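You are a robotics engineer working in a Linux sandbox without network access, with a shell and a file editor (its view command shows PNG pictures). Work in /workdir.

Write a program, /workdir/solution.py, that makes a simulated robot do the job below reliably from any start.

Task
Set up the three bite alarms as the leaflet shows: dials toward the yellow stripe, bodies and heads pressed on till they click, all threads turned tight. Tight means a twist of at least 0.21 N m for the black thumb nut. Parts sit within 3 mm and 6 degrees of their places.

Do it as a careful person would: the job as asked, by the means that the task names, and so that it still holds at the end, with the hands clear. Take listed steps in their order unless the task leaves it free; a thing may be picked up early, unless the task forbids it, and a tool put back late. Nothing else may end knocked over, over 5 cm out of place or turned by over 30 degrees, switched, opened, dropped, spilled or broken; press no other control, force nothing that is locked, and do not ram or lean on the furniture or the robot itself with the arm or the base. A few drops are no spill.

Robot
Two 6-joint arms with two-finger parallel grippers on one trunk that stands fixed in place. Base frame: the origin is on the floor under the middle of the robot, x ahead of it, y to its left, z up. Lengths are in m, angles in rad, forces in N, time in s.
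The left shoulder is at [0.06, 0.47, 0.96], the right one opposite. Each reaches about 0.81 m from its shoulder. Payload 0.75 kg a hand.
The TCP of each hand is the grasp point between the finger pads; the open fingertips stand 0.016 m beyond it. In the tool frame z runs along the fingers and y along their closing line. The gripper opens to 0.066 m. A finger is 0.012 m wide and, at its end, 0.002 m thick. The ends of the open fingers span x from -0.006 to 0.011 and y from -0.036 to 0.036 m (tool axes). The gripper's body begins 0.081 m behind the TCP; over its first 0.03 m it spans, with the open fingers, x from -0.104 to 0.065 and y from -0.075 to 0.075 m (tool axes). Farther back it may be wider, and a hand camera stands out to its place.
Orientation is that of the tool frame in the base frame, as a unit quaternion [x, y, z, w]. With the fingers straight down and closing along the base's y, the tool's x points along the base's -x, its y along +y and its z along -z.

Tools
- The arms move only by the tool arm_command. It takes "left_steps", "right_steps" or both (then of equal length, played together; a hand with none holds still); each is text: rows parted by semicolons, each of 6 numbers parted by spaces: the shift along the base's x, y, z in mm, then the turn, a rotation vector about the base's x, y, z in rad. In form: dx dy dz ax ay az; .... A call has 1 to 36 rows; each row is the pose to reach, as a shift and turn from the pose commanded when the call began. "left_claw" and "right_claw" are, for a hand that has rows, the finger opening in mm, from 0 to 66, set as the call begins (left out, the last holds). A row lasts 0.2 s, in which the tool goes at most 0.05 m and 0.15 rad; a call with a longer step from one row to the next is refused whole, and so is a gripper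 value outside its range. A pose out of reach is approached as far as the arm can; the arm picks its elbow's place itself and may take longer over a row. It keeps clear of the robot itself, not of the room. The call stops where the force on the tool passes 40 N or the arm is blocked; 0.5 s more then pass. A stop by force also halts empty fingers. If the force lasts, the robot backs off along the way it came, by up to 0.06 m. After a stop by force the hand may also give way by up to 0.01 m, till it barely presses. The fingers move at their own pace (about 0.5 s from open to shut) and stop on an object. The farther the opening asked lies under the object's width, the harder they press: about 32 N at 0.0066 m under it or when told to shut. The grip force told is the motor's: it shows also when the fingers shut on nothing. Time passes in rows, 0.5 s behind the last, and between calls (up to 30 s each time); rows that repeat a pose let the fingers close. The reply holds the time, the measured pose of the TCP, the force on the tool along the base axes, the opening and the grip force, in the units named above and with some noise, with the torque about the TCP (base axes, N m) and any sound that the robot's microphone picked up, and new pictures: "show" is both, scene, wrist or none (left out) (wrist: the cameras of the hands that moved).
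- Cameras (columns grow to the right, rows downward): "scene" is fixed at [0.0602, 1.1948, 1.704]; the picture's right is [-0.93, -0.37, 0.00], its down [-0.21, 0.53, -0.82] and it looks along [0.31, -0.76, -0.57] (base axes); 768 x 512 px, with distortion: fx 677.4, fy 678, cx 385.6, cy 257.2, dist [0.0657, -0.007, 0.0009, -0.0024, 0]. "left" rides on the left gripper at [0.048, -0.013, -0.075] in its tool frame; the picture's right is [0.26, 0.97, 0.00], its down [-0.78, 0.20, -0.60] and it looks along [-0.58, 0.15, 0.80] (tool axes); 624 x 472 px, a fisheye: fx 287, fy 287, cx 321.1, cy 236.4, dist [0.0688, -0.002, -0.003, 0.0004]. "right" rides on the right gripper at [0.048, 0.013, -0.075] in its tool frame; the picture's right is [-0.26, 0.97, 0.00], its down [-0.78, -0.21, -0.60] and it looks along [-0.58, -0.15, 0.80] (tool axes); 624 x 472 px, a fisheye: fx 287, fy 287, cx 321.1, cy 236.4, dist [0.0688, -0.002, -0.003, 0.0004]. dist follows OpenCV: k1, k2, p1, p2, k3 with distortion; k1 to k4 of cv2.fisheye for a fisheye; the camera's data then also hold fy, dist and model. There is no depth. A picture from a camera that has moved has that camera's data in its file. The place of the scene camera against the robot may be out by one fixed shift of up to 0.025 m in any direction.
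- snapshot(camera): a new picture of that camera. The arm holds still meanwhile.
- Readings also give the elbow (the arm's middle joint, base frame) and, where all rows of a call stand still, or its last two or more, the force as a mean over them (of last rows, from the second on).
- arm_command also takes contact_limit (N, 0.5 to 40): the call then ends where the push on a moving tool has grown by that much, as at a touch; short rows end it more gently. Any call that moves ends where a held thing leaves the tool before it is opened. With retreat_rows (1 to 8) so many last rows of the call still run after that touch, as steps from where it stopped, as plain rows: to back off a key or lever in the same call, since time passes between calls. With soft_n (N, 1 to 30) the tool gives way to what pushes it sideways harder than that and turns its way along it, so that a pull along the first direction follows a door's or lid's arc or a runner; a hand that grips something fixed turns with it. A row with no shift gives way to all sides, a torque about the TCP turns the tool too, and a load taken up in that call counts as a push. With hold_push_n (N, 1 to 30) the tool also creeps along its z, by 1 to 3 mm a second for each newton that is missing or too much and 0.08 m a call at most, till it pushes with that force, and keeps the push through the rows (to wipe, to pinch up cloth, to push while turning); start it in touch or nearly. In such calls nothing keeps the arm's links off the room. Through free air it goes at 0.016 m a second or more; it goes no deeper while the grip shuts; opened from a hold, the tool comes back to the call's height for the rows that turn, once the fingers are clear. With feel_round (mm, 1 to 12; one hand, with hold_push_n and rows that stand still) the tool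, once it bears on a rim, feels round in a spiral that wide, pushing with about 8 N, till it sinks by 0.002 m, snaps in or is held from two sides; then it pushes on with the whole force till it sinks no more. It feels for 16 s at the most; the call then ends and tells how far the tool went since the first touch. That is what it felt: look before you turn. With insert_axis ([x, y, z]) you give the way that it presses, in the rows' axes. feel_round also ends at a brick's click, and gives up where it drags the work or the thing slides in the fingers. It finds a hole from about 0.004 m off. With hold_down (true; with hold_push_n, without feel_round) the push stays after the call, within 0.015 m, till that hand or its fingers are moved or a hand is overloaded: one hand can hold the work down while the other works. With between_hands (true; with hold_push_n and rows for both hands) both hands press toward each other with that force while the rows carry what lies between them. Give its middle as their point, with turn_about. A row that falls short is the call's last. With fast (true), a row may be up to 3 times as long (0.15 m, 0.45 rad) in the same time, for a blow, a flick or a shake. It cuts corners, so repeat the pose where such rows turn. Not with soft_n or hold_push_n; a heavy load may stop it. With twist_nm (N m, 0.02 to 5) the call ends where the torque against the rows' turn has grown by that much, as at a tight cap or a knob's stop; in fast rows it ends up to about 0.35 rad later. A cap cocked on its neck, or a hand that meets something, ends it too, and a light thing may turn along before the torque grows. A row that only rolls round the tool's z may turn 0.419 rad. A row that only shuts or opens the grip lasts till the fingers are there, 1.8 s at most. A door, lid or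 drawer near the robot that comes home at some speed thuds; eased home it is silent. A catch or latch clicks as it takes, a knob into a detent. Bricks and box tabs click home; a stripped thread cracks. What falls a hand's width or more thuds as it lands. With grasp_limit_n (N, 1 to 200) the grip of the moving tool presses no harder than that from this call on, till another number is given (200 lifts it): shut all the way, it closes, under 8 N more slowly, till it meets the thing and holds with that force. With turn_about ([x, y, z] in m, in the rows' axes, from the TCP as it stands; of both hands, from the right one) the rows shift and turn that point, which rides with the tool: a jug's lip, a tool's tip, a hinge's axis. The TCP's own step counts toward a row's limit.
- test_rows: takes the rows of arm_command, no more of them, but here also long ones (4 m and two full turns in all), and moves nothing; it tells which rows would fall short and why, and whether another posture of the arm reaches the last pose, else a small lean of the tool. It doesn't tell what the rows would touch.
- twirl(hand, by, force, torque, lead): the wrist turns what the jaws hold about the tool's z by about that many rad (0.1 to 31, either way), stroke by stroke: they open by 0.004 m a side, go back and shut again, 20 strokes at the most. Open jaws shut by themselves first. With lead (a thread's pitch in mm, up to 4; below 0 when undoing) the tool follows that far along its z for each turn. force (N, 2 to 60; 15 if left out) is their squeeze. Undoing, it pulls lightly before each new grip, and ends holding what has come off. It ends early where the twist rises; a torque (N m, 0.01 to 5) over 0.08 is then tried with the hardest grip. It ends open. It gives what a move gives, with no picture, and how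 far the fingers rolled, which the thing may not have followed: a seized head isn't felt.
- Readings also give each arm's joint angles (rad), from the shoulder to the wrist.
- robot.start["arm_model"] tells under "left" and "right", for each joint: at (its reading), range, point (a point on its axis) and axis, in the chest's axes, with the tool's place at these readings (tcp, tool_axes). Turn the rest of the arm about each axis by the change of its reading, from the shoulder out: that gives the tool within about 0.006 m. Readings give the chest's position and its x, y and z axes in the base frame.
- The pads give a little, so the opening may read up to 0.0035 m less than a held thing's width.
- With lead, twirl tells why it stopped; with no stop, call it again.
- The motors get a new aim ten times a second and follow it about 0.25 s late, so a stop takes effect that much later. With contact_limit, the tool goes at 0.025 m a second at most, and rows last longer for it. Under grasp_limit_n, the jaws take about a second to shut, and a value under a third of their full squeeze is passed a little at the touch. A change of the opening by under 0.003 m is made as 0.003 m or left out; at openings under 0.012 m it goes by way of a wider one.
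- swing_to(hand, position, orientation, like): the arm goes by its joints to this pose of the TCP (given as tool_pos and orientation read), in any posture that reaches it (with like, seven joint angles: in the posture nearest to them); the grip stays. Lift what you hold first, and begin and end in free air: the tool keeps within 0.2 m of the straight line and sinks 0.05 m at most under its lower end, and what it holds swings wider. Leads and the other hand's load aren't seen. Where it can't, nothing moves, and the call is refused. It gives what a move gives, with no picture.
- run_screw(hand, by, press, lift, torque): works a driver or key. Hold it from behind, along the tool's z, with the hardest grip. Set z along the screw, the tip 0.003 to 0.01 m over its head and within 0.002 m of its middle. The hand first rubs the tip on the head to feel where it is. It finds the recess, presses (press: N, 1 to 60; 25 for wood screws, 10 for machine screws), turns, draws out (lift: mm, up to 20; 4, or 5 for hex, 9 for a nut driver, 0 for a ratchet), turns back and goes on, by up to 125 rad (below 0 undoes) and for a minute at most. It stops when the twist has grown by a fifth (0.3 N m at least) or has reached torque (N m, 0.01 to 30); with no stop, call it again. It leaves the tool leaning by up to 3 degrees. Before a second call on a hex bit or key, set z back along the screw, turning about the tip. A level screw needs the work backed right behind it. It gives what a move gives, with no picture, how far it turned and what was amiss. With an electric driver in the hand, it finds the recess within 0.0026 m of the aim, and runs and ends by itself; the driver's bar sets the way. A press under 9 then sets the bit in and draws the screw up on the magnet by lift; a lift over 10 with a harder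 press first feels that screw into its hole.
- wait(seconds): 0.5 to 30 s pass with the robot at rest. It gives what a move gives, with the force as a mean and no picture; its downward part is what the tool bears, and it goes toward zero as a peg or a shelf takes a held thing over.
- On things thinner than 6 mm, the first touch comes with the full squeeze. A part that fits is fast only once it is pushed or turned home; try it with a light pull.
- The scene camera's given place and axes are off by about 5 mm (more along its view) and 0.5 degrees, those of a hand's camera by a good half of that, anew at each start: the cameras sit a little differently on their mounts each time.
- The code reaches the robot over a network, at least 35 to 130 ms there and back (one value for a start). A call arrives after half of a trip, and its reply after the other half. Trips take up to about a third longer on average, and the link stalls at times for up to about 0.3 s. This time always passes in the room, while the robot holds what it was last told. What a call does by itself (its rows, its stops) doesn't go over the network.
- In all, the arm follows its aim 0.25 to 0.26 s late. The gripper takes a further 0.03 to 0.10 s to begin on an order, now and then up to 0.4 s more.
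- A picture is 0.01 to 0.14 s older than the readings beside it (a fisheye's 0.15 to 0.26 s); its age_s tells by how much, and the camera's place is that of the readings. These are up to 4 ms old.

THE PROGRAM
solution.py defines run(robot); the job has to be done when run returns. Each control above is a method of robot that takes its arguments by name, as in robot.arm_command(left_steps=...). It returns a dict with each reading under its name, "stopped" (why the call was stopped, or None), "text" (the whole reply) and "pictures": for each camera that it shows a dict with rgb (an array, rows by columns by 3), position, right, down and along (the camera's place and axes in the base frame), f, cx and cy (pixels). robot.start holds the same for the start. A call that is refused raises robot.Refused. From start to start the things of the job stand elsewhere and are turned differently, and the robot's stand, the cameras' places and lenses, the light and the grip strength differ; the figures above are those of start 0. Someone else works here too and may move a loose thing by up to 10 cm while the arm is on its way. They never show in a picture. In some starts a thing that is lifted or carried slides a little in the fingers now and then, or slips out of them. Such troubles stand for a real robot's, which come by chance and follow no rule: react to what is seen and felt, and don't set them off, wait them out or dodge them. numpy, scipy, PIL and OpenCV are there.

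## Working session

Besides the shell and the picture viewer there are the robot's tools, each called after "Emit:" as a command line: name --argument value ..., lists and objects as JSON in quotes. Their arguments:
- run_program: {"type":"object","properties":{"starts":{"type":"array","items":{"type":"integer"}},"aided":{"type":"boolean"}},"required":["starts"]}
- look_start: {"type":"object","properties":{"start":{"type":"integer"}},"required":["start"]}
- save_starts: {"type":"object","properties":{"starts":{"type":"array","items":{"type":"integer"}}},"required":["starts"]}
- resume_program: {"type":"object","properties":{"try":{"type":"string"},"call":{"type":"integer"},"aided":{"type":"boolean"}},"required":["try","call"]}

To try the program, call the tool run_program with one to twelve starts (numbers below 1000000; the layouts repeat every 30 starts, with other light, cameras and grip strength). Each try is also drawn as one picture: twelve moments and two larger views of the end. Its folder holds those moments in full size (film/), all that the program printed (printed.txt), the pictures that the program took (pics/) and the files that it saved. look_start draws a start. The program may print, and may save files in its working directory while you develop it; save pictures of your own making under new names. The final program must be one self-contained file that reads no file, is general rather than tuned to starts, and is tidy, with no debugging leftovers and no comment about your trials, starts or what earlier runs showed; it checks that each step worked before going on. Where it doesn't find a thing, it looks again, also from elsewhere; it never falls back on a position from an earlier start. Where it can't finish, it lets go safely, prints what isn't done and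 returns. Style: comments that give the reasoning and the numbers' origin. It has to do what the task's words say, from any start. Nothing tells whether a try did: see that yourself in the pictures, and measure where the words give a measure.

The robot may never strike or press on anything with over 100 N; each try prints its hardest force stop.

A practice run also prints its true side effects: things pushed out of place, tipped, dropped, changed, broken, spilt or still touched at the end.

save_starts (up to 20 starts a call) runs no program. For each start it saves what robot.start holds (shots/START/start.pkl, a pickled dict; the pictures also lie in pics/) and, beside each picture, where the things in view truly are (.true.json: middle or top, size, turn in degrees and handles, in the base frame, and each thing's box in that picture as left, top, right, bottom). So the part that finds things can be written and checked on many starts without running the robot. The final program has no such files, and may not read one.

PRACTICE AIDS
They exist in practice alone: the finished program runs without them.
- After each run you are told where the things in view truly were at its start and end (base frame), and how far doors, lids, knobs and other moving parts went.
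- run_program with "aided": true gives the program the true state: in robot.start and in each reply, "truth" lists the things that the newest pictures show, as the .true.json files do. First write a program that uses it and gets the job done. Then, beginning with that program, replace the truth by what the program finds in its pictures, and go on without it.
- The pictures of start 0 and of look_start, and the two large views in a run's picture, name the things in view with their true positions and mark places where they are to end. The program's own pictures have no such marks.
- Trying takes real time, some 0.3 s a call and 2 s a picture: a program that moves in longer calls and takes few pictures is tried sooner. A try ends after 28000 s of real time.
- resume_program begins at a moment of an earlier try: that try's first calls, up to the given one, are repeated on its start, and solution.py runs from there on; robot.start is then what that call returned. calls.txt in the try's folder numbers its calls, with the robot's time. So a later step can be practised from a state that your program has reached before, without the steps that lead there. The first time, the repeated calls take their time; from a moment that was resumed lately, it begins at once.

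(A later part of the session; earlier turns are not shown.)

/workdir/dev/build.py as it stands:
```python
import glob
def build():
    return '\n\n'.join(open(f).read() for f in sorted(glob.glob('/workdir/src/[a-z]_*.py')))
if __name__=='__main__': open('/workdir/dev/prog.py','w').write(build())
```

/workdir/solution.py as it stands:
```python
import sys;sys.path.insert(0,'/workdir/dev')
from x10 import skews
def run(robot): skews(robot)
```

Emit:
run_program --starts '[27,57,87]' --aided true

```text
start 27: the program ran to its end; ended at 52 s after 13 calls; force stops 0; side effects: none; picture: runs/027_start27/film.png
truly, at the start (base frame, m): square post middle [0.61, -0.218, 0.81], turned -90.0 degrees; square post middle [0.61, -0.282, 0.81], turned -90.0 degrees; buzz bar middle [0.441, 0.054, 0.754], turned -72.0 degrees; alarm battery middle [0.416, -0.27, 0.764], turned -121.0 degrees; alarm battery middle [0.564, -0.315, 0.764], turned -68.0 degrees; alarm battery middle [0.74, -0.264, 0.764], turned -129.0 degrees; black thumb nut middle [0.481, -0.198, 0.748], turned -98.0 degrees; black thumb nut middle [0.349, -0.165, 0.748], turned -53.0 degrees; red alarm body middle [0.506, 0.371, 0.773], turned -106.0 degrees; red alarm head middle [0.539, 0.506, 0.77], turned -119.0 degrees; green alarm body middle [0.341, 0.334, 0.773], turned -80.0 degrees; green alarm head middle [0.466, 0.275, 0.77], turned -115.0 degrees; blue alarm body middle [0.584, 0.213, 0.773], turned -99.0 degrees; blue alarm head middle [0.575, 0.347, 0.77], turned -77.0 degrees
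truly, at the end (base frame, m): square post middle [0.61, -0.218, 0.81], turned -90.0 degrees; square post middle [0.61, -0.282, 0.81], turned -90.0 degrees; buzz bar middle [0.441, 0.054, 0.754], turned -72.0 degrees; alarm battery middle [0.416, -0.27, 0.764], turned -121.0 degrees; alarm battery middle [0.564, -0.315, 0.764], turned -68.0 degrees; alarm battery middle [0.74, -0.264, 0.764], turned -129.0 degrees; black thumb nut middle [0.481, -0.198, 0.748], turned -98.0 degrees; red alarm body middle [0.506, 0.371, 0.773], turned -106.0 degrees; red alarm head middle [0.539, 0.506, 0.77], turned -119.0 degrees; green alarm body middle [0.341, 0.334, 0.773], turned -80.0 degrees; green alarm head middle [0.466, 0.275, 0.77], turned -115.0 degrees; blue alarm body middle [0.584, 0.213, 0.773], turned -99.0 degrees; blue alarm head middle [0.575, 0.347, 0.77], turned -77.0 degrees
  File "/workdir/dev/prog.py", line 2149, in insist
    return action()
  File "/workdir/dev/x10.py", line 9, in go
    job.find(far);c=plan_aside(room,far,room.bar);note('skew',round((c[3].approach@c[3].pose.inv).yaw/DEG),'cost %.1f'%c[0]);job.carry(*c)
                                                                     ^^^^^^^^^^^^^
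AttributeError: 'NoneType' object has no attribute 'approach'

start 57: the program ran to its end; ended at 52 s after 13 calls; force stops 0; side effects: none; picture: runs/027_start57/film.png
truly, at the start (base frame, m): square post middle [0.61, -0.218, 0.81], turned -90.0 degrees; square post middle [0.61, -0.282, 0.81], turned -90.0 degrees; buzz bar middle [0.441, 0.054, 0.754], turned -72.0 degrees; alarm battery middle [0.417, -0.27, 0.764], turned -121.0 degrees; alarm battery middle [0.564, -0.314, 0.764], turned -68.0 degrees; alarm battery middle [0.74, -0.264, 0.764], turned -129.0 degrees; black thumb nut middle [0.481, -0.198, 0.748], turned -98.0 degrees; black thumb nut middle [0.349, -0.165, 0.748], turned -53.0 degrees; red alarm body middle [0.506, 0.371, 0.773], turned -106.0 degrees; red alarm head middle [0.538, 0.506, 0.77], turned -119.0 degrees; green alarm body middle [0.341, 0.334, 0.773], turned -80.0 degrees; green alarm head middle [0.465, 0.275, 0.77], turned -115.0 degrees; blue alarm body middle [0.584, 0.213, 0.773], turned -99.0 degrees; blue alarm head middle [0.575, 0.347, 0.77], turned -77.0 degrees
truly, at the end (base frame, m): square post middle [0.61, -0.218, 0.81], turned -90.0 degrees; square post middle [0.61, -0.282, 0.81], turned -90.0 degrees; buzz bar middle [0.441, 0.054, 0.754], turned -72.0 degrees; alarm battery middle [0.417, -0.27, 0.764], turned -121.0 degrees; alarm battery middle [0.564, -0.314, 0.764], turned -68.0 degrees; alarm battery middle [0.74, -0.264, 0.764], turned -129.0 degrees; black thumb nut middle [0.481, -0.198, 0.748], turned -98.0 degrees; black thumb nut middle [0.349, -0.165, 0.748], turned -53.0 degrees; red alarm body middle [0.506, 0.371, 0.773], turned -106.0 degrees; red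 alarm head middle [0.538, 0.506, 0.77], turned -119.0 degrees; green alarm body middle [0.341, 0.334, 0.773], turned -80.0 degrees; green alarm head middle [0.465, 0.275, 0.77], turned -115.0 degrees; blue alarm body middle [0.584, 0.213, 0.773], turned -99.0 degrees; blue alarm head middle [0.575, 0.347, 0.77], turned -77.0 degrees
  File "/workdir/dev/prog.py", line 2149, in insist
    return action()
  File "/workdir/dev/x10.py", line 9, in go
    job.find(far);c=plan_aside(room,far,room.bar);note('skew',round((c[3].approach@c[3].pose.inv).yaw/DEG),'cost %.1f'%c[0]);job.carry(*c)
                                                                     ^^^^^^^^^^^^^
AttributeError: 'NoneType' object has no attribute 'approach'

start 87: the program ran to its end; ended at 53 s after 13 calls; force stops 0; side effects: none; picture: runs/027_start87/film.png
truly, at the start (base frame, m): square post middle [0.61, -0.218, 0.81], turned -90.0 degrees; square post middle [0.61, -0.282, 0.81], turned -90.0 degrees; buzz bar middle [0.441, 0.054, 0.754], turned -72.0 degrees; alarm battery middle [0.416, -0.27, 0.764], turned -121.0 degrees; alarm battery middle [0.564, -0.315, 0.764], turned -68.0 degrees; alarm battery middle [0.74, -0.264, 0.764], turned -129.0 degrees; black thumb nut middle [0.481, -0.198, 0.748], turned -98.0 degrees; black thumb nut middle [0.349, -0.165, 0.748], turned -53.0 degrees; red alarm body middle [0.506, 0.371, 0.773], turned -106.0 degrees; red alarm head middle [0.539, 0.506, 0.77], turned -119.0 degrees; green alarm body middle [0.341, 0.334, 0.773], turned -80.0 degrees; green alarm head middle [0.466, 0.275, 0.77], turned -115.0 degrees; blue alarm body middle [0.584, 0.213, 0.773], turned -99.0 degrees; blue alarm head middle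 [0.575, 0.347, 0.77], turned -77.0 degrees
truly, at the end (base frame, m): square post middle [0.61, -0.218, 0.81], turned -90.0 degrees; square post middle [0.61, -0.282, 0.81], turned -90.0 degrees; buzz bar middle [0.441, 0.054, 0.754], turned -72.0 degrees; alarm battery middle [0.416, -0.27, 0.764], turned -121.0 degrees; alarm battery middle [0.564, -0.315, 0.764], turned -68.0 degrees; alarm battery middle [0.74, -0.264, 0.764], turned -129.0 degrees; black thumb nut middle [0.481, -0.198, 0.748], turned -98.0 degrees; black thumb nut middle [0.349, -0.165, 0.748], turned -53.0 degrees; red alarm body middle [0.506, 0.371, 0.773], turned -106.0 degrees; red alarm head middle [0.539, 0.506, 0.77], turned -119.0 degrees; green alarm body middle [0.341, 0.334, 0.773], turned -80.0 degrees; green alarm head middle [0.466, 0.275, 0.77], turned -115.0 degrees; blue alarm body middle [0.584, 0.213, 0.773], turned -99.0 degrees; blue alarm head middle [0.575, 0.347, 0.77], turned -77.0 degrees
  File "/workdir/dev/prog.py", line 2149, in insist
    return action()
  File "/workdir/dev/x10.py", line 9, in go
    job.find(far);c=plan_aside(room,far,room.bar);note('skew',round((c[3].approach@c[3].pose.inv).yaw/DEG),'cost %.1f'%c[0]);job.carry(*c)
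                                                                     ^^^^^^^^^^^^^
AttributeError: 'NoneType' object has no attribute 'approach'
```

```bash
cd /workdir; ls; ls src dev; wc -l src/*; ls runs | tail -20; cat dev/mk.sh; cat dev/x10.py; cat dev/cpl.py
```

```text
dev
pics
runs
shots
solution.py
src
start0
dev:
__pycache__
build.py
camlib.py
cpl.py
data.py
dry.py
ex1.py
ex2.py
ex3.py
ex4.py
ex5.py
exlib.py
fakesim.py
fitall.py
fitbat.py
fitbody.py
fithead.py
fitparts.py
harness.py
kin0.py
lag.py
ld.py
loadtest.py
mk.sh
mont.py
pecks.py
prog.py
replay.py
rl.py
rs.py
survey.py
sv.py
t_survey.py
view.py
viz.py
x1.py
x10.py
x2.py
x3.py
x4.py
x5.py
x6.py
x7.py
x8.py
x9.py
xl.py
zoom.py

src:
a_base.py
b_shape.py
c_things.py
d_vision.py
e_linkage.py
f_arm.py
g_room.py
h_looking.py
i_planning.py
j_skills.py
k_mounting.py
z_job.py
    86 src/a_base.py
   131 src/b_shape.py
   157 src/c_things.py
   223 src/d_vision.py
    56 src/e_linkage.py
   203 src/f_arm.py
   397 src/g_room.py
   103 src/h_looking.py
   243 src/i_planning.py
   198 src/j_skills.py
   204 src/k_mounting.py
   165 src/z_job.py
  2166 total
024_start8
025_start0
025_start11
025_start17
025_start22
025_start26
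025_start5
026_start20
026_start21
026_start22
026_start23
026_start24
026_start25
026_start26
026_start27
026_start28
026_start29
027_start27
027_start57
027_start87
#!/bin/bash
# mk.sh [checkpoint [until]] : dev solution with the logging harness
cd /workdir; python dev/build.py
cat > solution.py <<F
import sys;sys.path.insert(0,'/workdir/dev')
from harness import main
def run(robot): main(robot,'${1:+/workdir/$1}' or None,'$2' or None)
F
"""far battery, and forced skews"""
from harness import *
import harness
def skews(robot):
    link,job=begin(robot);room=job.room;job.insist('survey',job.survey)
    try:
        far=max(room.batteries,key=lambda t:t.pose.p[0])
        def go():
            job.find(far);c=plan_aside(room,far,room.bar);note('skew',round((c[3].approach@c[3].pose.inv).yaw/DEG),'cost %.1f'%c[0]);job.carry(*c)
        job.insist('far',go)
        for i,(t,skew) in enumerate([(far,28),(far,-21),(room.heads['green'],21)]):
            def go():
                job.find(t);pts=room.points([t]);takes=varied(options(room.arms,pts,t,t.pose,t.lift,skew))
                c=min(((*best_at(s,takes,pts),s) for s in free_spots(pts,t,.425)),key=lambda c:c[0]);note('skew',skew);job.carry(c[0],t,*c[1:])
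            job.insist('skew %d'%i,go)
    except Exception: note(traceback.format_exc());print(traceback.format_exc()[-400:])
    end()
"""load a checkpoint without a robot"""
import sys,glob;sys.path.insert(0,'/workdir/dev')
from harness import *
import harness
def load(path):
    class R: start=pickle.load(open('/workdir/shots/0/start.pkl','rb'))
    os.chdir('/tmp');return begin(R,glob.glob(path)[0])[1]
```

```bash
cd /workdir; cat src/z_job.py
```

```text
# ---------------------------------------------------------------------------
# The job, in the leaflet's order
# ---------------------------------------------------------------------------

def turns(count, y, z):
    """A seat at y and z (mm) on its base, in each of the turns that look alike."""
    return [upright(0, y * MM, z * MM, 2 * np.pi * k / count) for k in range(count)]


class Job(Fitter):
    def steps(self):
        """Name, the things that will do, their places, and the way to mount them."""
        room = self.room
        for side, y in zip(('left', 'right'), POSTS_Y):
            yield side + ' post', room.posts, [Place(room.plate, s, 32) for s in turns(4, y, 8)], self.seat
        yield 'bar', [room.bar], [Place(room.plate, s, 27.5) for s in turns(1, 0, 108)], self.seat
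        for side, post in zip(('left', 'right'), sorted(room.posts, key=lambda post: -post.pose.p[1])):
            yield side + ' nut', room.nuts, [Place(post, s, 14) for s in turns(12, 0, 114)], self.screw
        for colour, body in room.bodies.items():
            seats = turns(1, PEGS_Y[colour], 13.8)
            yield body.name, [body], [Place(room.bar, s, 14) for s in seats], self.snap
        for colour, body in room.bodies.items():
            yield colour + ' battery', room.batteries, [Place(body, s, 26) for s in turns(1, 0, 40.6)], self.seat
        for colour, head in room.heads.items():
            # The head passes over the battery, which stands 22 mm out of the collar.
            seats = turns(1, 0, 62.7)
            yield head.name, [head], [Place(room.bodies[colour], s, 4, 26) for s in seats], self.snap

    def carry(self, cost, thing, arm, grasp, goal):
        if cost == np.inf:
            raise Trouble('no way to take the %s' % thing.name)
        self.take(arm, thing, grasp)
        self.put_down(arm, goal)

    def ease(self, thing, points):
        """The least cost of taking the thing where it stands, among these points."""
        return min([9] + [option[0] for option in options(self.arms, points, thing, thing.pose, thing.lift)])

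    def make_way(self):
        """Move out the parts that the finished stand would shut in, nearest to the robot first."""
        room, stand = self.room, self.room.finished_stand()
        parts = [thing for thing in room.loose() if thing.pose and thing not in room.posts + [room.bar]]
        for thing in sorted(parts, key=lambda thing: thing.pose.p[0]):
            under = thing.shape.distance((thing.pose + thing.lift * EZ).inv @ stand) < 0.03
            if under or any(self.ease(thing, np.vstack([points, stand])) > self.ease(thing, points) + 1
                            for points in (room.points(room.loose()), room.points([thing]))):
                self.find(thing)
                self.stand_up_fallen()
                self.unblock(thing)
                self.carry(*plan_aside(room, thing, room.bar))

    def unblock(self, thing):
        """If loose neighbours leave the fingers no room at the thing, move them aside."""
        room = self.room
        near = [other for other in room.loose() if other is not thing and other not in room.astray()
                and other.shape.distance(other.pose.inv @ thing.pose.p[None]) < 0.1]
        for other in sorted(near, key=lambda other: self.ease(thing, room.points([thing, other]))):
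            if self.ease(thing, room.points([thing])) > self.ease(thing, room.points([thing] + near)) + 4:
                carry = plan_aside(room, other, thing)
                if carry[0] < np.inf:
                    self.carry(*carry)

    def clear_middle(self, thing):
        """Make room to hand the thing over."""
        for other in self.room.loose():
            if other is not thing and other not in self.room.astray() and in_middle(other.pose.p) > 0.5:
                carry = plan_aside(self.room, other, thing)
                if carry[0] < np.inf and in_middle(carry[-1].p) < 0.5:
                    self.carry(*carry)

    def bring(self, things, places):
        """Get one of these things into a hand that can mount it; returns that arm and the place."""
        room = self.room
        for _ in range(6):
            loose = [thing for thing in things if not thing.place]
            if all(thing in room.astray() for thing in loose):
                self.find(loose[0])
            self.stand_up_fallen()
            poses = [place.pose for place in places]
            carry = cost, thing, arm, grasp, goal = min(
                (plan(room, thing, poses, places[0].mouth + 0.01)
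                 for thing in loose if thing not in room.astray()), key=lambda carry: carry[0])
            if cost == np.inf:
                self.unblock(thing)
                self.clear_middle(thing)
            elif goal in poses:
                self.take(arm, thing, grasp)
                return arm, places[poses.index(goal)]
            else:
                self.carry(*carry)
        raise Trouble('no way to take the %s to its place' % things[0].name)

    def stand_up(self, thing):
        """Find out how a thing lies that may have fallen, and get it on its foot."""
        for _ in range(6):
            if thing.pose:
                self.identify(thing)
            if thing in self.room.astray():
                self.find(thing)
            elif thing.pose.lean < 0.5:
                thing.rests = [UPRIGHT]
                return
            else:
                self.unblock(thing)
                self.carry(*plan_upright(self.room, thing))
        raise Trouble('the %s does not stand' % thing.name)

    def stand_up_fallen(self):
        for thing in self.room.loose():
            if thing.tumbled:
                self.stand_up(thing)

    def recover(self):
        """After trouble, get the hands empty."""
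        for arm in self.arms:
            if arm.load:
                for _ in range(3):
                    if Space(arm, self.room.points()).clearance(arm.tool, arm.gap, arm.load) < 0.012:
                        self.move(arm, arm.tool + 0.02 * EZ)
                self.set_aside(arm)

    def insist(self, name, action):
        for _ in range(6):
            try:
                self.recover()
                return action()
            except (Trouble, self.room.robot.Refused) as trouble:
                print('%s: %s' % (name, trouble))
        raise Defeat('%s did not work out' % name)

    def inspect(self):
        """A last look at the stand."""
        arm = self.busy
        self.travel(arm, self.posture(arm, FRONT))
        for thing in self.room.things:
            if thing.place and thing.state == 'seen' and thing.place.height(thing.pose) > 0.0045:
                print('The %s may not sit right.' % thing.name)

    def work(self):
        self.insist('survey', self.survey)
        self.insist('making way', self.make_way)
        for name, things, places, fasten in self.steps():
            self.insist(name, lambda: fasten(*self.bring(things, places)))
        self.insist('last look', self.inspect)

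    def withdraw(self):
        """Leave with empty hands.  A load that finds no free spot is lowered onto whatever lies under it."""
        try:
            self.insist('withdrawing', lambda: self.busy and self.park(self.busy))
        except Defeat:
            for arm in self.arms:
                if arm.load:
                    arm.go(arm.tool + -(arm.tool @ arm.grip).p[2] * EZ, contact_limit=10)
                    arm.set_claw(OPEN, 5)
                arm.go(backed(arm.tool))


def run(robot):
    job = Job(robot)
    try:
        job.work()
    except Defeat as defeat:
        left = [thing.name for thing in job.room.things if not thing.place and thing is not job.room.plate]
        print('Not done: %s.  Not mounted: %s.' % (defeat, ', '.join(left) or 'nothing'))
    job.withdraw()
```

```bash
cd /workdir; cat src/i_planning.py
```

```text
# ---------------------------------------------------------------------------
# Planning: which hand takes a thing how, and by which way it travels
# ---------------------------------------------------------------------------

class Grasp:
    """The tool's pose in a thing's frame, and the thing's width between the fingers.

    The fingers may come up to it by a `skew` off square; shutting, they turn it square.
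    """

    def __init__(self, height, width, heading, tilt, skew=0):
        self.height, self.heading, self.tilt = height, heading, tilt
        self.pose = Pose(height * MM * EZ, pointing(tilt * DEG, heading * DEG)) @ Pose(-PINCH)
        self.approach = upright(0, 0, 0, skew * DEG) @ self.pose
        self.width = width * MM
        self.opening = min(self.width + 0.022 + abs(skew) / 3 * MM, OPEN)

    def askew(self, skew):
        return Grasp(self.height, self.width / MM, self.heading, self.tilt, skew)


def grasps(heights, widths, tilts):
    """Grasps at these heights (mm), with the width (mm) for each heading, at these tilts (degrees)."""
    return [Grasp(height, width, heading, tilt) for height in heights
            for heading, width in widths.items() for tilt in tilts]


def shortfall(value, good):
    return max(0.0, 1 - value / good) ** 2


class Space:
    """The free room for an arm's hand among these points of the things."""

    def __init__(self, arm, points):
        self.arm, self.points = arm, points

    def clearance(self, tool, gap, load=None):
        """Distance of the hand from the things; with a load, also of that and from the table."""
        near = self.points[np.linalg.norm(self.points - tool @ (0, 0, -0.08), axis=1) < 0.28]
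        shape = hand(round(gap / MM))
        # The fingertips may come right down to the table.
        least = (tool @ shape.cloud[shape.cloud[:, 2] < 0])[:, 2].min()
        if len(near):
            least = min(least, shape.distance(tool.inv @ near))
        if load:
            pose = tool @ self.arm.grip
            least = min(least, (pose @ load.shape.cloud)[:, 2].min(),
                        load.shape.distance(pose.inv @ self.points))
        return least

    def strain(self, tool):
        """A cost for holding this pose: high near a straight elbow or wrist, endless beyond."""
        q = self.arm.joints(tool)
        # Nearer to straight than this, the robot's own solver falls short of the rows.
        if q is None or q[2] - CRANK < 0.3 or q[4] < 0.3:
            return np.inf
        # A wrist nearer than 0.22 m brings the gripper's body, wider toward -x, against the robot's own.
        if (tool @ [(0, 0, -HAND), (-0.07, 0, -HAND)])[:, 0].min() < 0.22:
            return np.inf
        # A hard press needs an aim about 0.07 rad beyond where the shoulder stands.
        spare = np.abs(self.arm.limits - q[:, None]).min() - 0.07
        return (6 * shortfall(q[2] - CRANK, 0.8) + 3 * shortfall(q[4], 0.8) + 2 * shortfall(spare, 0.12)
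                + 4 * (spare < 0) + 0.1 * q[3] ** 2 + 0.02 * q[5] ** 4)

    def cost(self, pose, hold, opening, rise):
        """What it costs to take or leave a thing at `pose`, with a straight way `rise` above it."""
        tool = pose @ hold
        cost = self.strain(tool)
        if cost == np.inf:
            return cost
        cost = max(cost, self.strain(tool + rise * EZ))
        # The camera should see the thing's foot: the picture ends 0.8 rad from its middle.
        _, down, ahead = (tool @ self.arm.mount).inv @ (pose.p - 0.01 * EZ)
        cost += 4 * ramp(math.atan2(-down, ahead), 0.65, 0.95)
        # The leaflet stands behind the parts, so the hand had best not reach far past them.
        cost += 4 * ramp((tool @ hand(66).cloud)[:, 0].max(), 0.70, 0.76)
        for where in (tool, backed(tool), tool + rise * EZ):
            if cost < np.inf:
                clearance = self.clearance(where, opening)
                cost += 2 * shortfall(clearance, 0.02) if clearance > 0.003 else np.inf
        return cost if self.strain(backed(tool)) < np.inf else np.inf

    def route(self, goal, gap):
        """Joint angles to pass on the way to the angles `goal`, if possible 15 mm clear of everything."""
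        arm = self.arm
        ends = [arm.tool, arm.tool_at(goal)]
        leeway = [self.clearance(end, gap, arm.load) for end in ends]

        @functools.lru_cache(None)
        def margin(a, b):
            """By how much the straight joint move keeps its distance; near the ends less will do."""
            a, b = np.array(a), np.array(b)
            count = int(np.abs(b - a).max() / 0.04) + 2
            tools = [arm.tool_at(q) for q in np.linspace(a, b, count)]
            return min(self.clearance(tool, gap, arm.load) - min(
                0.015, *(room - 0.002 + 0.15 * np.linalg.norm(tool.p - end.p)
                         for room, end in zip(leeway, ends))) for tool in tools)

        def detours(end, q):
            inward, back = unit((arm.shoulder - end.p) * (1, 1, 0)), unit(end.R[:, 2] * (-1, -1, 0))
            for shift in [up * EZ + far * inward for up, far in (
                    (0.04, 0), (0.02, 0.05), (0.08, 0.03), (0.03, 0.12), (0.14, 0.08), (0.12, 0.2),
                    (0.22, 0.15))] + [0.01 * EZ + 0.06 * back, 0.04 * EZ + 0.1 * back]:
                if self.strain(end + shift) < np.inf:
                    yield tuple(arm.joints(end + shift))
            yield tuple(q)

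        routes = sorted(([tuple(arm.q), a, b, tuple(goal)] for a in detours(ends[0], arm.q)
                         for b in detours(ends[1], goal)),
                        key=lambda route: np.linalg.norm(np.diff(route, axis=0), axis=1).sum())
        for least, route in itertools.product((0, -0.004, -0.008), routes):
            if all(margin(*leg) >= least for leg in (route[0:2], route[2:4], route[1:3])):
                return [np.array(b) for a, b in zip(route, route[1:]) if a != b]
        raise Trouble('no free way')


def backed(tool):
    """Where the open hand stands before a grasp and after letting go: 45 mm back along its fingers."""
    return tool @ Pose(-0.045 * EZ)


def from_above(tool):
    """Whether the fingers point down more than level, and close about level."""
    return tool.R[2, 2] < -0.25 and abs(tool.R[2, 1]) < 0.55


def options(arms, points, thing, pose, rise, skew=0):
    """(cost, arm, grasp) for each way to hold the thing at this pose, the cheapest first."""
    usable = [grasp.askew(skew) if skew else grasp
              for grasp in (thing.rescues if pose.lean > 0.5 else thing.grasps)
              if from_above(pose @ grasp.pose)]
    found = [(Space(arm, points).cost(pose, grasp.approach, grasp.opening, rise)
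              + thing.misses[arm, grasp.heading] + abs(skew) / 4, arm, grasp)
             for arm in arms for grasp in usable]
    return sorted((option for option in found if option[0] < np.inf), key=lambda option: option[0])


def ways_to_take(arms, points, thing):
    """The options where the thing stands.  At the end of the arm's reach there may be only skew ones."""
    found = options(arms, points, thing, thing.pose, thing.lift)
    if not found or found[0][0] > 9:
        for skew in thing.skews:
            found += options(arms, points, thing, thing.pose, thing.lift, skew)
    return sorted(found, key=lambda option: option[0])


def varied(found):
    """Of the four best pairs of arm and heading, the cheapest option and two with other tilts."""
    kinds = {}
    for option in found:
        same = kinds.setdefault((option[1], option[2].heading), [])
        if len(same) < 3 and all(abs(option[2].tilt - other[2].tilt) >= 15 for other in same):
            same.append(option)
    return sum(list(kinds.values())[:4], [])


def in_middle(point):
    """From 0 to 1: how far a point is in the strip that both arms reach, where they hand things over."""
    return ramp(abs(point[1]), 0.25, 0.15)


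def free_spots(points, thing, half_width, rest=UPRIGHT, yaws=(-25, 0, 25)):
    """Poses on the table in front of the stand, with room for the fingers around them."""
    rows = np.arange(0.025 - half_width, 0.03 + half_width, 0.05)
    rest = rest + (rest.R @ thing.shape.middle) * (-1, -1, 0)
    for x, y in itertools.product((0.33, 0.38, 0.43, 0.48), rows):
        if np.linalg.norm(points[:, :2] - (x, y), axis=1).min() > min(thing.shape.radius / 2, 0.02) + 0.03:
            for yaw in yaws:
                spot = upright(x, y, 0, yaw * DEG) @ rest
                if thing.shape.distance(spot.inv @ points) > 0.02:
                    yield spot


def best_at(spot, found, points, weight=1):
    """The option that costs least if its grasp must also serve at this spot."""
    return min(((weight * cost + Space(arm, points).cost(spot, grasp.pose, grasp.opening, 0.03), arm, grasp)
                for cost, arm, grasp in found), key=lambda option: option[0], default=(np.inf, None, None))


def cheapest(carries, thing):
    return min(carries, key=lambda carry: carry[0], default=(np.inf, thing, None, None, None))


def plan(room, thing, places, rise):
    """The next carry toward one of `places`: (cost, thing, arm, grasp, where it ends).

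    No hand reaches both the far parts and all of the stand, and a grasp steep enough to get
    between other parts is too steep for the stand.  The thing is then put down on the way.
    """
    points = room.points([thing])
    takes = ways_to_take(room.arms, points, thing)
    leaves = {place: options(room.arms, points, thing, place, rise) for place in places}
    # Placing needs the better posture, so it counts twice.
    plans = [(first + 2 * last, thing, arm, grasp, place) for first, arm, grasp in takes for place in places
             for last, other, same in leaves[place] if other is arm and same is grasp]
    leaves = sorted(sum(leaves.values(), []), key=lambda option: option[0])
    direct = min((carry[0] for carry in plans), default=np.inf)
    if takes and leaves and direct > takes[0][0] + 2 * leaves[0][0] + thing.risk:
        for spot in free_spots(points, thing, 0.225):
            first, arm, grasp = best_at(spot, varied(takes), points)
            if first < np.inf:
                last = best_at(spot, varied(leaves), points, 2)[0]
                plans.append((first + last + thing.risk, thing, arm, grasp, spot))
    return cheapest(plans, thing)


def plan_upright(room, thing):
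    """A carry, as above, that stands a fallen thing up, or else lays it where that can be done."""
    points = room.points([thing])
    takes = options(room.arms, points, thing, thing.pose, thing.lift)
    points = np.vstack([points, room.finished_stand()])
    plans = []
    for rest in thing.rests[:5]:
        fitting = [option for option in takes if from_above(rest @ option[2].pose)][:12]
        # With these tilts the fingers point down both before and after the thing is stood up.
        later = [(4, arm, grasp) for arm in room.arms for grasp in thing.rescues
                 if grasp.tilt in (40, 60) and from_above(rest @ grasp.pose)]
        spots = free_spots(points, thing, 0.425, rest, range(-180, 180, 30)) if fitting else ()
        for spot in sorted(spots, key=lambda spot: np.linalg.norm(spot.p - thing.pose.p))[:200]:
            cost, arm, grasp = best_at(spot, fitting, points)
            if cost < np.inf:
                rest_of_way = best_at(spot, later, points)[0] if rest.lean else abs(wrap(spot.yaw, thing.period))
                plans.append((cost + rest_of_way, thing, arm, grasp, spot))
    return cheapest(plans, thing)


def plan_aside(room, thing, other):
    """A carry, as above, to a spot where the thing is easy to take and out of the way to `other`."""
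    points = room.points([thing])
    takes = varied(ways_to_take(room.arms, points, thing))
    points = np.vstack([points, room.finished_stand()])
    ways = options(room.arms, room.points(room.loose()), other, other.pose, other.lift)[:6]
    reserved = np.vstack([points] + [other.pose @ backed(grasp.pose) @ hand(66).cloud for _, _, grasp in ways])
    # Most parts go onto the stand with the fingers about 55 degrees off upright.
    later = [(0, arm, grasp) for arm in room.arms for grasp in thing.grasps
             if grasp.heading == 0 and grasp.tilt == 55]
    plans = []
    for spot in free_spots(reserved[reserved[:, 2] < 0.12], thing, 0.425) if takes else ():
        first, arm, grasp = best_at(spot, takes, points)
        plans.append((first + min(best_at(spot, later, points)[0], 3) + 2 * in_middle(spot.p),
                      thing, arm, grasp, spot))
    return cheapest(plans, thing)
```

```bash
cd /workdir; cat src/j_skills.py src/k_mounting.py
```

```text
# ---------------------------------------------------------------------------
# Handling: looking round, taking, carrying and putting down
# ---------------------------------------------------------------------------

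# Where an arm looks from: x and y (toward its own side) of the TCP, its height, the tilt and the roll.
# Together the pictures cover all that the arm can reach, and each spot from two sides.
VIEWS = ((0.40, 0.05, 0.22, 12, 0), (0.27, 0.15, 0.20, 0, 0), (0.42, 0.24, 0.21, 10, 0),
         (0.42, 0.44, 0.21, 10, 0), (0.54, 0.34, 0.21, 12, 0), (0.29, 0.40, 0.20, 0, 0),
         (0.53, 0.17, 0.23, 28, 0), (0.55, 0.52, 0.22, 12, 0),
         (0.64, 0.28, 0.19, 35, 150), (0.50, 0.18, 0.19, 30, 150), (0.58, 0.46, 0.19, 30, 150))
REST = (0.30, 0.52, 0.28, 10, 0)
FRONT = (0.45, 0.05, 0.30, 35, 0)   # shows the whole stand


class Hands:
    def __init__(self, robot):
        self.room = Room(robot)
        self.arms = self.room.arms
        for arm in self.arms:
            arm.swing(self.posture(arm, REST))
        self.busy = None     # the arm that is away from its rest
        self.fruitless = 0   # searches that found nothing

    @staticmethod
    def posture(arm, view):
        x, y, z, tilt, roll = view
        return joints_for(Pose(np.array([x, arm.side * y, z]) - arm.shoulder,
                               pointing(tilt * DEG) @ about_z(arm.side * roll * DEG)))

    def look(self, arm, floor=0.0):
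        """Take in the picture that ended the arm's last move."""
        thing = arm.load
        slipped = thing and arm.gap < 0.003
        if slipped:
            pose = arm.tool @ arm.grip
            thing.tumble()
            thing.held, thing.doubted, thing.sightings, arm.load = False, True, 0, None
            # Right over its place, it has most likely dropped into it.
            over = arm.goal and arm.goal.height(pose) < np.inf
            thing.pose = arm.goal.pose if over else thing.settled(pose)
            self.room.belief.assume(thing, spread((2, 2, 8), 3) if over else thing.play(10, 10))
        self.room.see(arm, floor)
        if slipped:
            raise Trouble('the %s slipped out of the fingers' % thing.name)

    def move(self, arm, tool, **options):
        arm.go(tool, show=True, **options)
        self.look(arm)

    def travel(self, arm, q, look=True):
        """Take the arm to the joint angles q, clear of the things, with the other one at rest."""
        if self.busy not in (None, arm):
            self.park(self.busy)
        self.busy = arm
        for _ in range(3):
            route = Space(arm, self.room.points()).route(q, arm.gap if arm.load else OPEN)
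            arm.follow(route, claw=None if arm.load else OPEN, show=look)
            if look:
                self.look(arm)
            if not arm.stopped:
                return
        raise Trouble('the %s arm was stopped on its way' % arm.name)

    def park(self, arm):
        self.travel(arm, self.posture(arm, REST), look=False)
        self.busy = None

    def survey(self):
        """Look from place after place until everything has been seen twice."""
        for views in (VIEWS[:5], VIEWS[5:]):
            for arm in sorted(self.arms, key=lambda arm: arm is not self.busy):
                for view in views:
                    if not all(thing.pose and (thing.sightings > 1 or view in VIEWS[5:]) for thing in self.room.things):
                        self.travel(arm, self.posture(arm, view))
        self.find(self.room.plate)

    def find(self, thing):
        """Look for a thing gone astray, first from where its last place shows best."""
        def remoteness(option):
            arm, view = option
            # The camera looks at the table about 0.12 m ahead of the fingers.
            ahead = np.array([view[0] + 0.12 * (view[4] == 0), arm.side * view[1]])
            return np.linalg.norm(ahead - thing.pose.p[:2]) if thing.pose else -arm.side

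        for count, (arm, view) in enumerate(sorted(itertools.product(self.arms, VIEWS), key=remoteness)):
            if thing not in self.room.astray():
                return
            if count == 2 and thing in self.room.loose():
                thing.tumble()   # it may have been knocked over
            if count == 6:
                thing.pose = None   # it may be anywhere
            # Each new search looks from a little elsewhere.
            self.travel(arm, self.posture(arm, np.add(view, (0, (0, 0.04, -0.04)[self.fruitless % 3], 0, 0, 0))))
        if thing in self.room.astray():
            self.fruitless += 1
            raise Trouble('the %s is nowhere to be seen' % thing.name)

    def identify(self, thing):
        """From one side, a fallen thing may pass for one that lies another way: search from two, close by."""
        points, sights = self.room.points(), []
        for side in (1, -1):
            views = []
            for arm, heading, tilt, far in itertools.product(
                    self.arms, (0, 20, 40), (0, 15, 30, 45), (0.12, 0.18, 0.24)):
                # A little ahead of the fingers, they hide nothing of it.
                tool = (Pose(thing.pose @ thing.shape.middle, pointing(tilt * DEG, side * heading * DEG))
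                        @ Pose((0.03, 0, -far)))
                space = Space(arm, points)
                if space.strain(tool) < np.inf and space.clearance(tool, OPEN) > 0.02:
                    views.append((space.strain(tool) + 20 * far + (tilt - heading) / 20, arm, tool))
            if not views:
                return
            _, arm, tool = min(views, key=lambda view: view[0])
            self.travel(arm, arm.reach(tool))
            sights.append(self.room.sight)
        seen, thing.state = thing.state == 'seen', None
        if not seen or thing.pose.p[2] < 0.07:   # else it has fallen into its place on the stand
            sights[1].search([thing], sights[0])
        if thing.state == 'seen' and thing.length:
            sights[1].accept(thing, sights[1].which_end(thing, sights[0]))
        thing.doubted = not seen and thing.state != 'seen'

    def take(self, arm, thing, grasp):
        planned = thing.pose

        def goal():
            """The tool's pose for the grasp, as long as the thing stays where the plan has it."""
            shift = np.linalg.norm(thing.pose @ thing.shape.middle - planned @ thing.shape.middle)
            if thing.doubted or shift > 0.012 or angle_of(thing.pose - planned) > 15:
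                raise Trouble('the %s is not where it was' % thing.name)
            tool = thing.pose @ grasp.approach
            # The fingertips keep 3 mm clear of the table.
            return tool + max(0, 0.003 - (tool @ hand(round(grasp.opening / MM)).cloud)[:, 2].min()) * EZ

        self.travel(arm, arm.reach(backed(goal())))
        thing.doubted |= thing.state != 'seen'
        self.move(arm, goal(), claw=grasp.opening)
        try:
            for _ in range(3):
                off = (goal() @ Pose(PINCH)) - (arm.tool @ Pose(PINCH))
                # Along the pads the grasp must be right; across them the fingers centre the thing.
                if (np.abs(off[:3] @ arm.tool.R) < (0.002, 0.003, 0.0025)).all() and angle_of(off) < 2.5:
                    break
                self.move(arm, goal())
            arm.set_claw(0, 5)
            # The pads give, so the opening reads up to 3.5 mm under the width.
            if not -0.005 < arm.gap - grasp.width < 0.002:
                thing.misses[arm, grasp.heading] += 1
                thing.sightings = 0
                self.room.belief.loosen(thing, standing(4, 10))
                raise Trouble('the fingers missed the %s' % thing.name)
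        except Trouble:
            self.draw_back(arm, grasp.opening)
            raise
        # The fingers centre the thing and square it up to their pads.
        slip = (arm.tool.inv @ thing.pose @ grasp.approach) - Pose()
        arm.grip = (Pose() + slip * (1, 0, 1, 0, 1, 0)) @ grasp.pose.inv
        arm.load, arm.grip_cov, arm.goal = thing, spread(1.5, 2), None
        thing.held, thing.rests[0] = True, UPRIGHT
        self.move(arm, arm.tool + thing.lift * EZ)

    def draw_back(self, arm, gap):
        """Open the fingers, which takes them up to four rows, and draw them back."""
        arm.send([arm.neutral], rest=1)
        self.move(arm, backed(arm.tool), claw=gap, wait=4)

    def let_go(self, arm, pose, base=None):
        """Leave the held thing at this pose, on the table or on a base, and look at it."""
        thing = arm.load
        thing.pose, thing.held, arm.load = pose, False, None
        if base:
            self.room.belief.tie(thing, base, spread((1, 1, 2), 1.5))
        else:
            self.room.belief.assume(thing, thing.play(3, 3))
            # One that had fallen may have been taken for the wrong way up.
            thing.sightings *= not thing.tumbled
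        self.draw_back(arm, arm.gap + 0.018)

    def put_down(self, arm, spot):
        self.travel(arm, arm.reach((spot + 0.015 * EZ) @ arm.grip.inv))
        for depth in (0.002, 0.005, 0.008):
            self.move(arm, (spot + -depth * EZ) @ arm.grip.inv, push=1)
            pose = arm.tool @ arm.grip
            if pose.p[2] < spot.p[2] + 0.002:
                break
        self.let_go(arm, arm.load.settled(pose))

    def set_aside(self, arm):
        """Put the held thing on the best free spot that can be reached with the grip as it is."""
        space, thing = Space(arm, self.room.points()), arm.load
        spots = [spot for rest in thing.rests if from_above(rest @ arm.grip.inv)
                 for spot in free_spots(space.points, thing, 0.425, rest, range(-180, 180, 30))]
        cost, spot = min(((space.cost(spot, arm.grip.inv, arm.gap + 0.018, 0.03) + 3 * spot.lean
                           + abs(wrap(spot.yaw, thing.period)), spot) for spot in spots),
                         key=lambda pair: pair[0], default=(np.inf, None))
        if cost == np.inf:
            raise Trouble('no room to put the %s down' % thing.name)
        self.put_down(arm, spot)
# ---------------------------------------------------------------------------
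# Mounting: getting a held part into its place and making it fast
# ---------------------------------------------------------------------------

# N m.  The joints' friction reads up to 0.2 on a free nut; the task asks for 0.21.
TWIST = 0.25
PITCH = 1.25 * MM   # of the studs' M8 thread


class Place:
    """Where a part belongs: at `seat` on its base, after going `depth` mm into or over it.

    It may first touch something at `mouth` mm over the seat.
    """

    def __init__(self, base, seat, depth, mouth=None):
        self.base, self.seat = base, seat
        self.depth, self.mouth = depth * MM, (mouth or depth) * MM

    @property
    def pose(self):
        return self.base.pose @ self.seat

    def height(self, pose):
        """How high over its seat a part at this pose is; endless if it is plainly beside the place."""
        off = pose - self.pose
        return off[2] if np.linalg.norm(off[:2]) < 0.012 and angle_of(off) < 8 else np.inf


class Fitter(Hands):
    @staticmethod
    def over(arm, place, height):
        """The tool's pose that holds the load this high over its place."""
        return (place.pose + height * EZ) @ arm.grip.inv

    def offset(self, arm, place):
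        """Look, and tell how the load lies from its place.  A touch may have shifted the grip."""
        arm.grip_cov = arm.grip_cov + spread(0.5, 1)
        self.look(arm, floor=place.pose.p[2] + place.depth)
        return (arm.tool @ arm.grip) - place.pose

    def hover(self, arm, place):
        arm.goal = place
        self.travel(arm, arm.reach(self.over(arm, place, place.mouth + 0.016)))
        for _ in range(3):
            off = (arm.tool @ arm.grip) - place.pose
            if np.linalg.norm(off[:2]) < 0.003 and angle_of(off) < 2:
                return
            self.move(arm, self.over(arm, place, place.mouth + 0.008))

    @staticmethod
    def peck(arm, rim, top):
        """Down lightly, to and fro on the rim, and a push of 3 N."""
        # Only toward the shoulder and back is the arm stiff enough to slide a thing on the rim.
        outward = unit((arm.tool.p - arm.shoulder) * (1, 1, 0))
        path = [rim + (top + 0.005) * EZ] + [rim + (out * outward + up * EZ) * MM for out, up in (
            (0, 2), (1, -2.5), (-2.5, -3), (0, -3.5))]
        arm.follow([arm.reach(tool) for tool in path], push=3, slow=3, show=True)

    @staticmethod
    def feel(arm, rim, top):
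        """Slower, and harder on the grip, but it also gets past the ledge just inside each mouth."""
        arm.follow([arm.reach(rim + (top + up * MM) * EZ) for up in (5, 1, -1)], slow=2)
        arm.send([arm.aim], show=True, hold_push_n=8, feel_round=4, insert_axis=[0, 0, -1])

    def enter(self, arm, place):
        """Get the load into the mouth of its place.  The fits are closer than the arm's scatter of 1 mm."""
        self.hover(arm, place)
        ahead = unit(arm.tool.R[:, 2] * (1, 1, 0))
        top, bias, error, clicks = place.mouth - place.depth, np.zeros(3), np.zeros(3), arm.clicks
        # The last tries lie off along the view, where the pictures are least sure.
        for far, attempt in [(0, self.peck), *itertools.product((0, 0, -2, 2), (self.peck, self.feel))]:
            shift = far * MM * ahead + error
            attempt(arm, self.over(arm, place, place.depth) + (shift + bias), top)
            off = self.offset(arm, place)
            if arm.clicks > clicks:
                return
            if arm.load.state != 'seen':
                # Something has pushed it askew in the fingers.
                self.move(arm, arm.tool + 0.02 * EZ)
                if arm.load.state != 'seen':
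                    break
                continue
            # Feeling round can also cock it on the rim with one side down; that is not in.
            cocked = attempt is self.feel and (np.linalg.norm(off[:2]) > 0.0025 or angle_of(off) > 3)
            sunk = place.depth - place.height(arm.tool @ arm.grip + -error)
            if sunk > (0.008 if cocked else min(0.0035, place.depth / 3)):
                return
            if attempt is self.peck:
                # Where it landed off its aim, the next aim makes up for part of that.
                bias = np.clip(bias + 0.4 * (shift - off[:3]) * (1, 1, 0), -0.003, 0.003)
            # It stands on the rim, so more height than that is an error of distance in the picture.
            top = min(0, place.mouth - place.depth, key=lambda top: abs(place.depth + top - off[2] + error[2]))
            sight = (arm.tool @ arm.grip).p - arm.eye.p
            excess = np.clip(off[2] - place.depth - top - 0.0015, 0, 0.006)
            error = excess * sight / min(sight[2], -0.7 * np.linalg.norm(sight))
        raise Trouble('the %s does not go in' % arm.load.name)

    def press(self, arm, place, force, **options):
        """Press toward the seat.  The aim only ever goes down, or the part might come out again."""
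        arm.send([arm.pressing(arm.reach(self.over(arm, place, 0)), force)], rest=3, **options)

    def leave(self, arm, place, clicked=False):
        """Let go of a part that is in its place, and see that it stays there."""
        thing = arm.load
        self.let_go(arm, place.pose, place.base)
        if not clicked and (thing.state == 'missed' or place.height(thing.pose) > 0.0045):
            raise Trouble('the %s does not sit right' % thing.name)
        thing.place = place
        place.base.lookalikes = []   # the fit proves where the base is

    def seat(self, arm, place):
        """Posts, bar and batteries only slide home, but may sit tight: press until they go no deeper."""
        self.enter(arm, place)
        last = np.inf
        for force, within in ((6, 0), (13, 0.0015), (20, 0.003), (26, 0.0045)):
            self.press(arm, place, force, show=True)
            self.offset(arm, place)
            height = place.height(arm.tool @ arm.grip)
            if height == np.inf or arm.load.state != 'seen':
                break
            if height < within and last - height < 0.001:
                return self.leave(arm, place)
            last = height
        raise Trouble('the %s does not go home' % arm.load.name)

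    def snap(self, arm, place):
        """Bodies and heads click at 5 to 25 N; the push grows until one is heard."""
        clicks = arm.clicks
        self.enter(arm, place)
        for force in (10, 16, 21, 26, 30, 34):
            if arm.clicks == clicks and not arm.stopped:
                self.press(arm, place, force)
        arm.send([arm.neutral], show=True)
        self.offset(arm, place)
        if arm.clicks == clicks:
            raise Trouble('the %s does not click' % arm.load.name)
        self.leave(arm, place, clicked=True)

    def screw(self, arm, place):
        """Set the nut on its stud and turn it tight."""
        nut = arm.load
        self.enter(arm, place)
        self.let_go(arm, place.pose + ((arm.tool @ arm.grip) - place.pose)[2] * EZ, place.base)
        nut.place = place
        for _ in range(3):
            # Once its thread has taken, the nut must not be lifted: the post would come along.
            if nut.state == 'missed' or place.height(nut.pose) > place.depth - 0.002:
                nut.place = None
                raise Trouble('the nut is not on its stud')
            if self.tighten(arm, nut):
                return
        raise Defeat('the nut does not get tight')

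    def sweep(self, arm, nut):
        """The tilt that lets the hand swing farthest round the nut, and that swing's headings."""
        space = Space(arm, self.room.points([nut] + self.room.posts))
        best = []
        for tilt in range(30, 66, 5):
            grasps = [Grasp(12, 30, heading, tilt) for heading in range(100, -101, -5)]
            for free, run in itertools.groupby(grasps, lambda grasp: space.cost(
                    Pose(nut.place.pose.p + 0.004 * EZ), grasp.pose, 0.046, 0) < 5):
                best = max(best, list(run) * int(free), key=len)
        if len(best) < 5:
            raise Defeat('no room to turn the nut')
        return best

    def stroke(self, arm, nut, grasps, back, show):
        """Grip the nut, swing through these grasps, and back open.  Tells if the nut held against it."""
        def arc(some, sink=0.0):
            return [arm.reach(Pose(nut.pose.p - sink * EZ) @ grasp.pose) for grasp in some]

        arm.set_claw(0, 2)
        arm.follow(arc(grasps[2::2] + grasps[-1:], 0.001), push=0, twist_nm=TWIST)
        held = arm.twist > TWIST or 'torque' in (arm.stopped or '')
        heading = np.arctan2(arm.tool.R[1, 2], arm.tool.R[0, 2]) / DEG
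        self.room.belief.loosen(nut, spread((0.1, 0.1, 0.5), 0.1))
        arm.send([arm.neutral], claw=0.046, rest=2)
        way = [grasp for grasp in back[::-2] if grasp.heading > heading] + back[:1]
        arm.follow(arc(way), show=show or held)
        if show or held:
            self.look(arm)
        return held

    def tighten(self, arm, nut):
        """The tool cannot stand upright this far out, so the whole hand swings round the nut.

        The nut is tight when it is down, sinks no more, and has held three times against the hardest
        grip.  Fingers that slip on it wander off, so those strokes are short.
        """
        grasps = self.sweep(arm, nut)
        self.travel(arm, arm.reach(backed(Pose(nut.pose.p) @ grasps[0].pose)))
        self.move(arm, Pose(nut.pose.p) @ grasps[0].pose, claw=0.046)
        holds, held, turned = [], False, 0
        limit = ((nut.pose - nut.place.pose)[2] / PITCH + 2) * 360
        while turned < limit and len(holds) < 3:
            some = grasps[:9] if held else grasps
            before, turned = turned, turned + some[0].heading - some[-1].heading
            low = (nut.pose - nut.place.pose)[2] < 0.0025
            held = self.stroke(arm, nut, some, grasps, low or turned // 360 > before // 360)
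            height = (nut.pose - nut.place.pose)[2]
            holds = [old for old in holds if old - height < 0.0006] + [height] * int(held and height < 0.0025)
        self.move(arm, backed(arm.tool))
        return len(holds) >= 3
```

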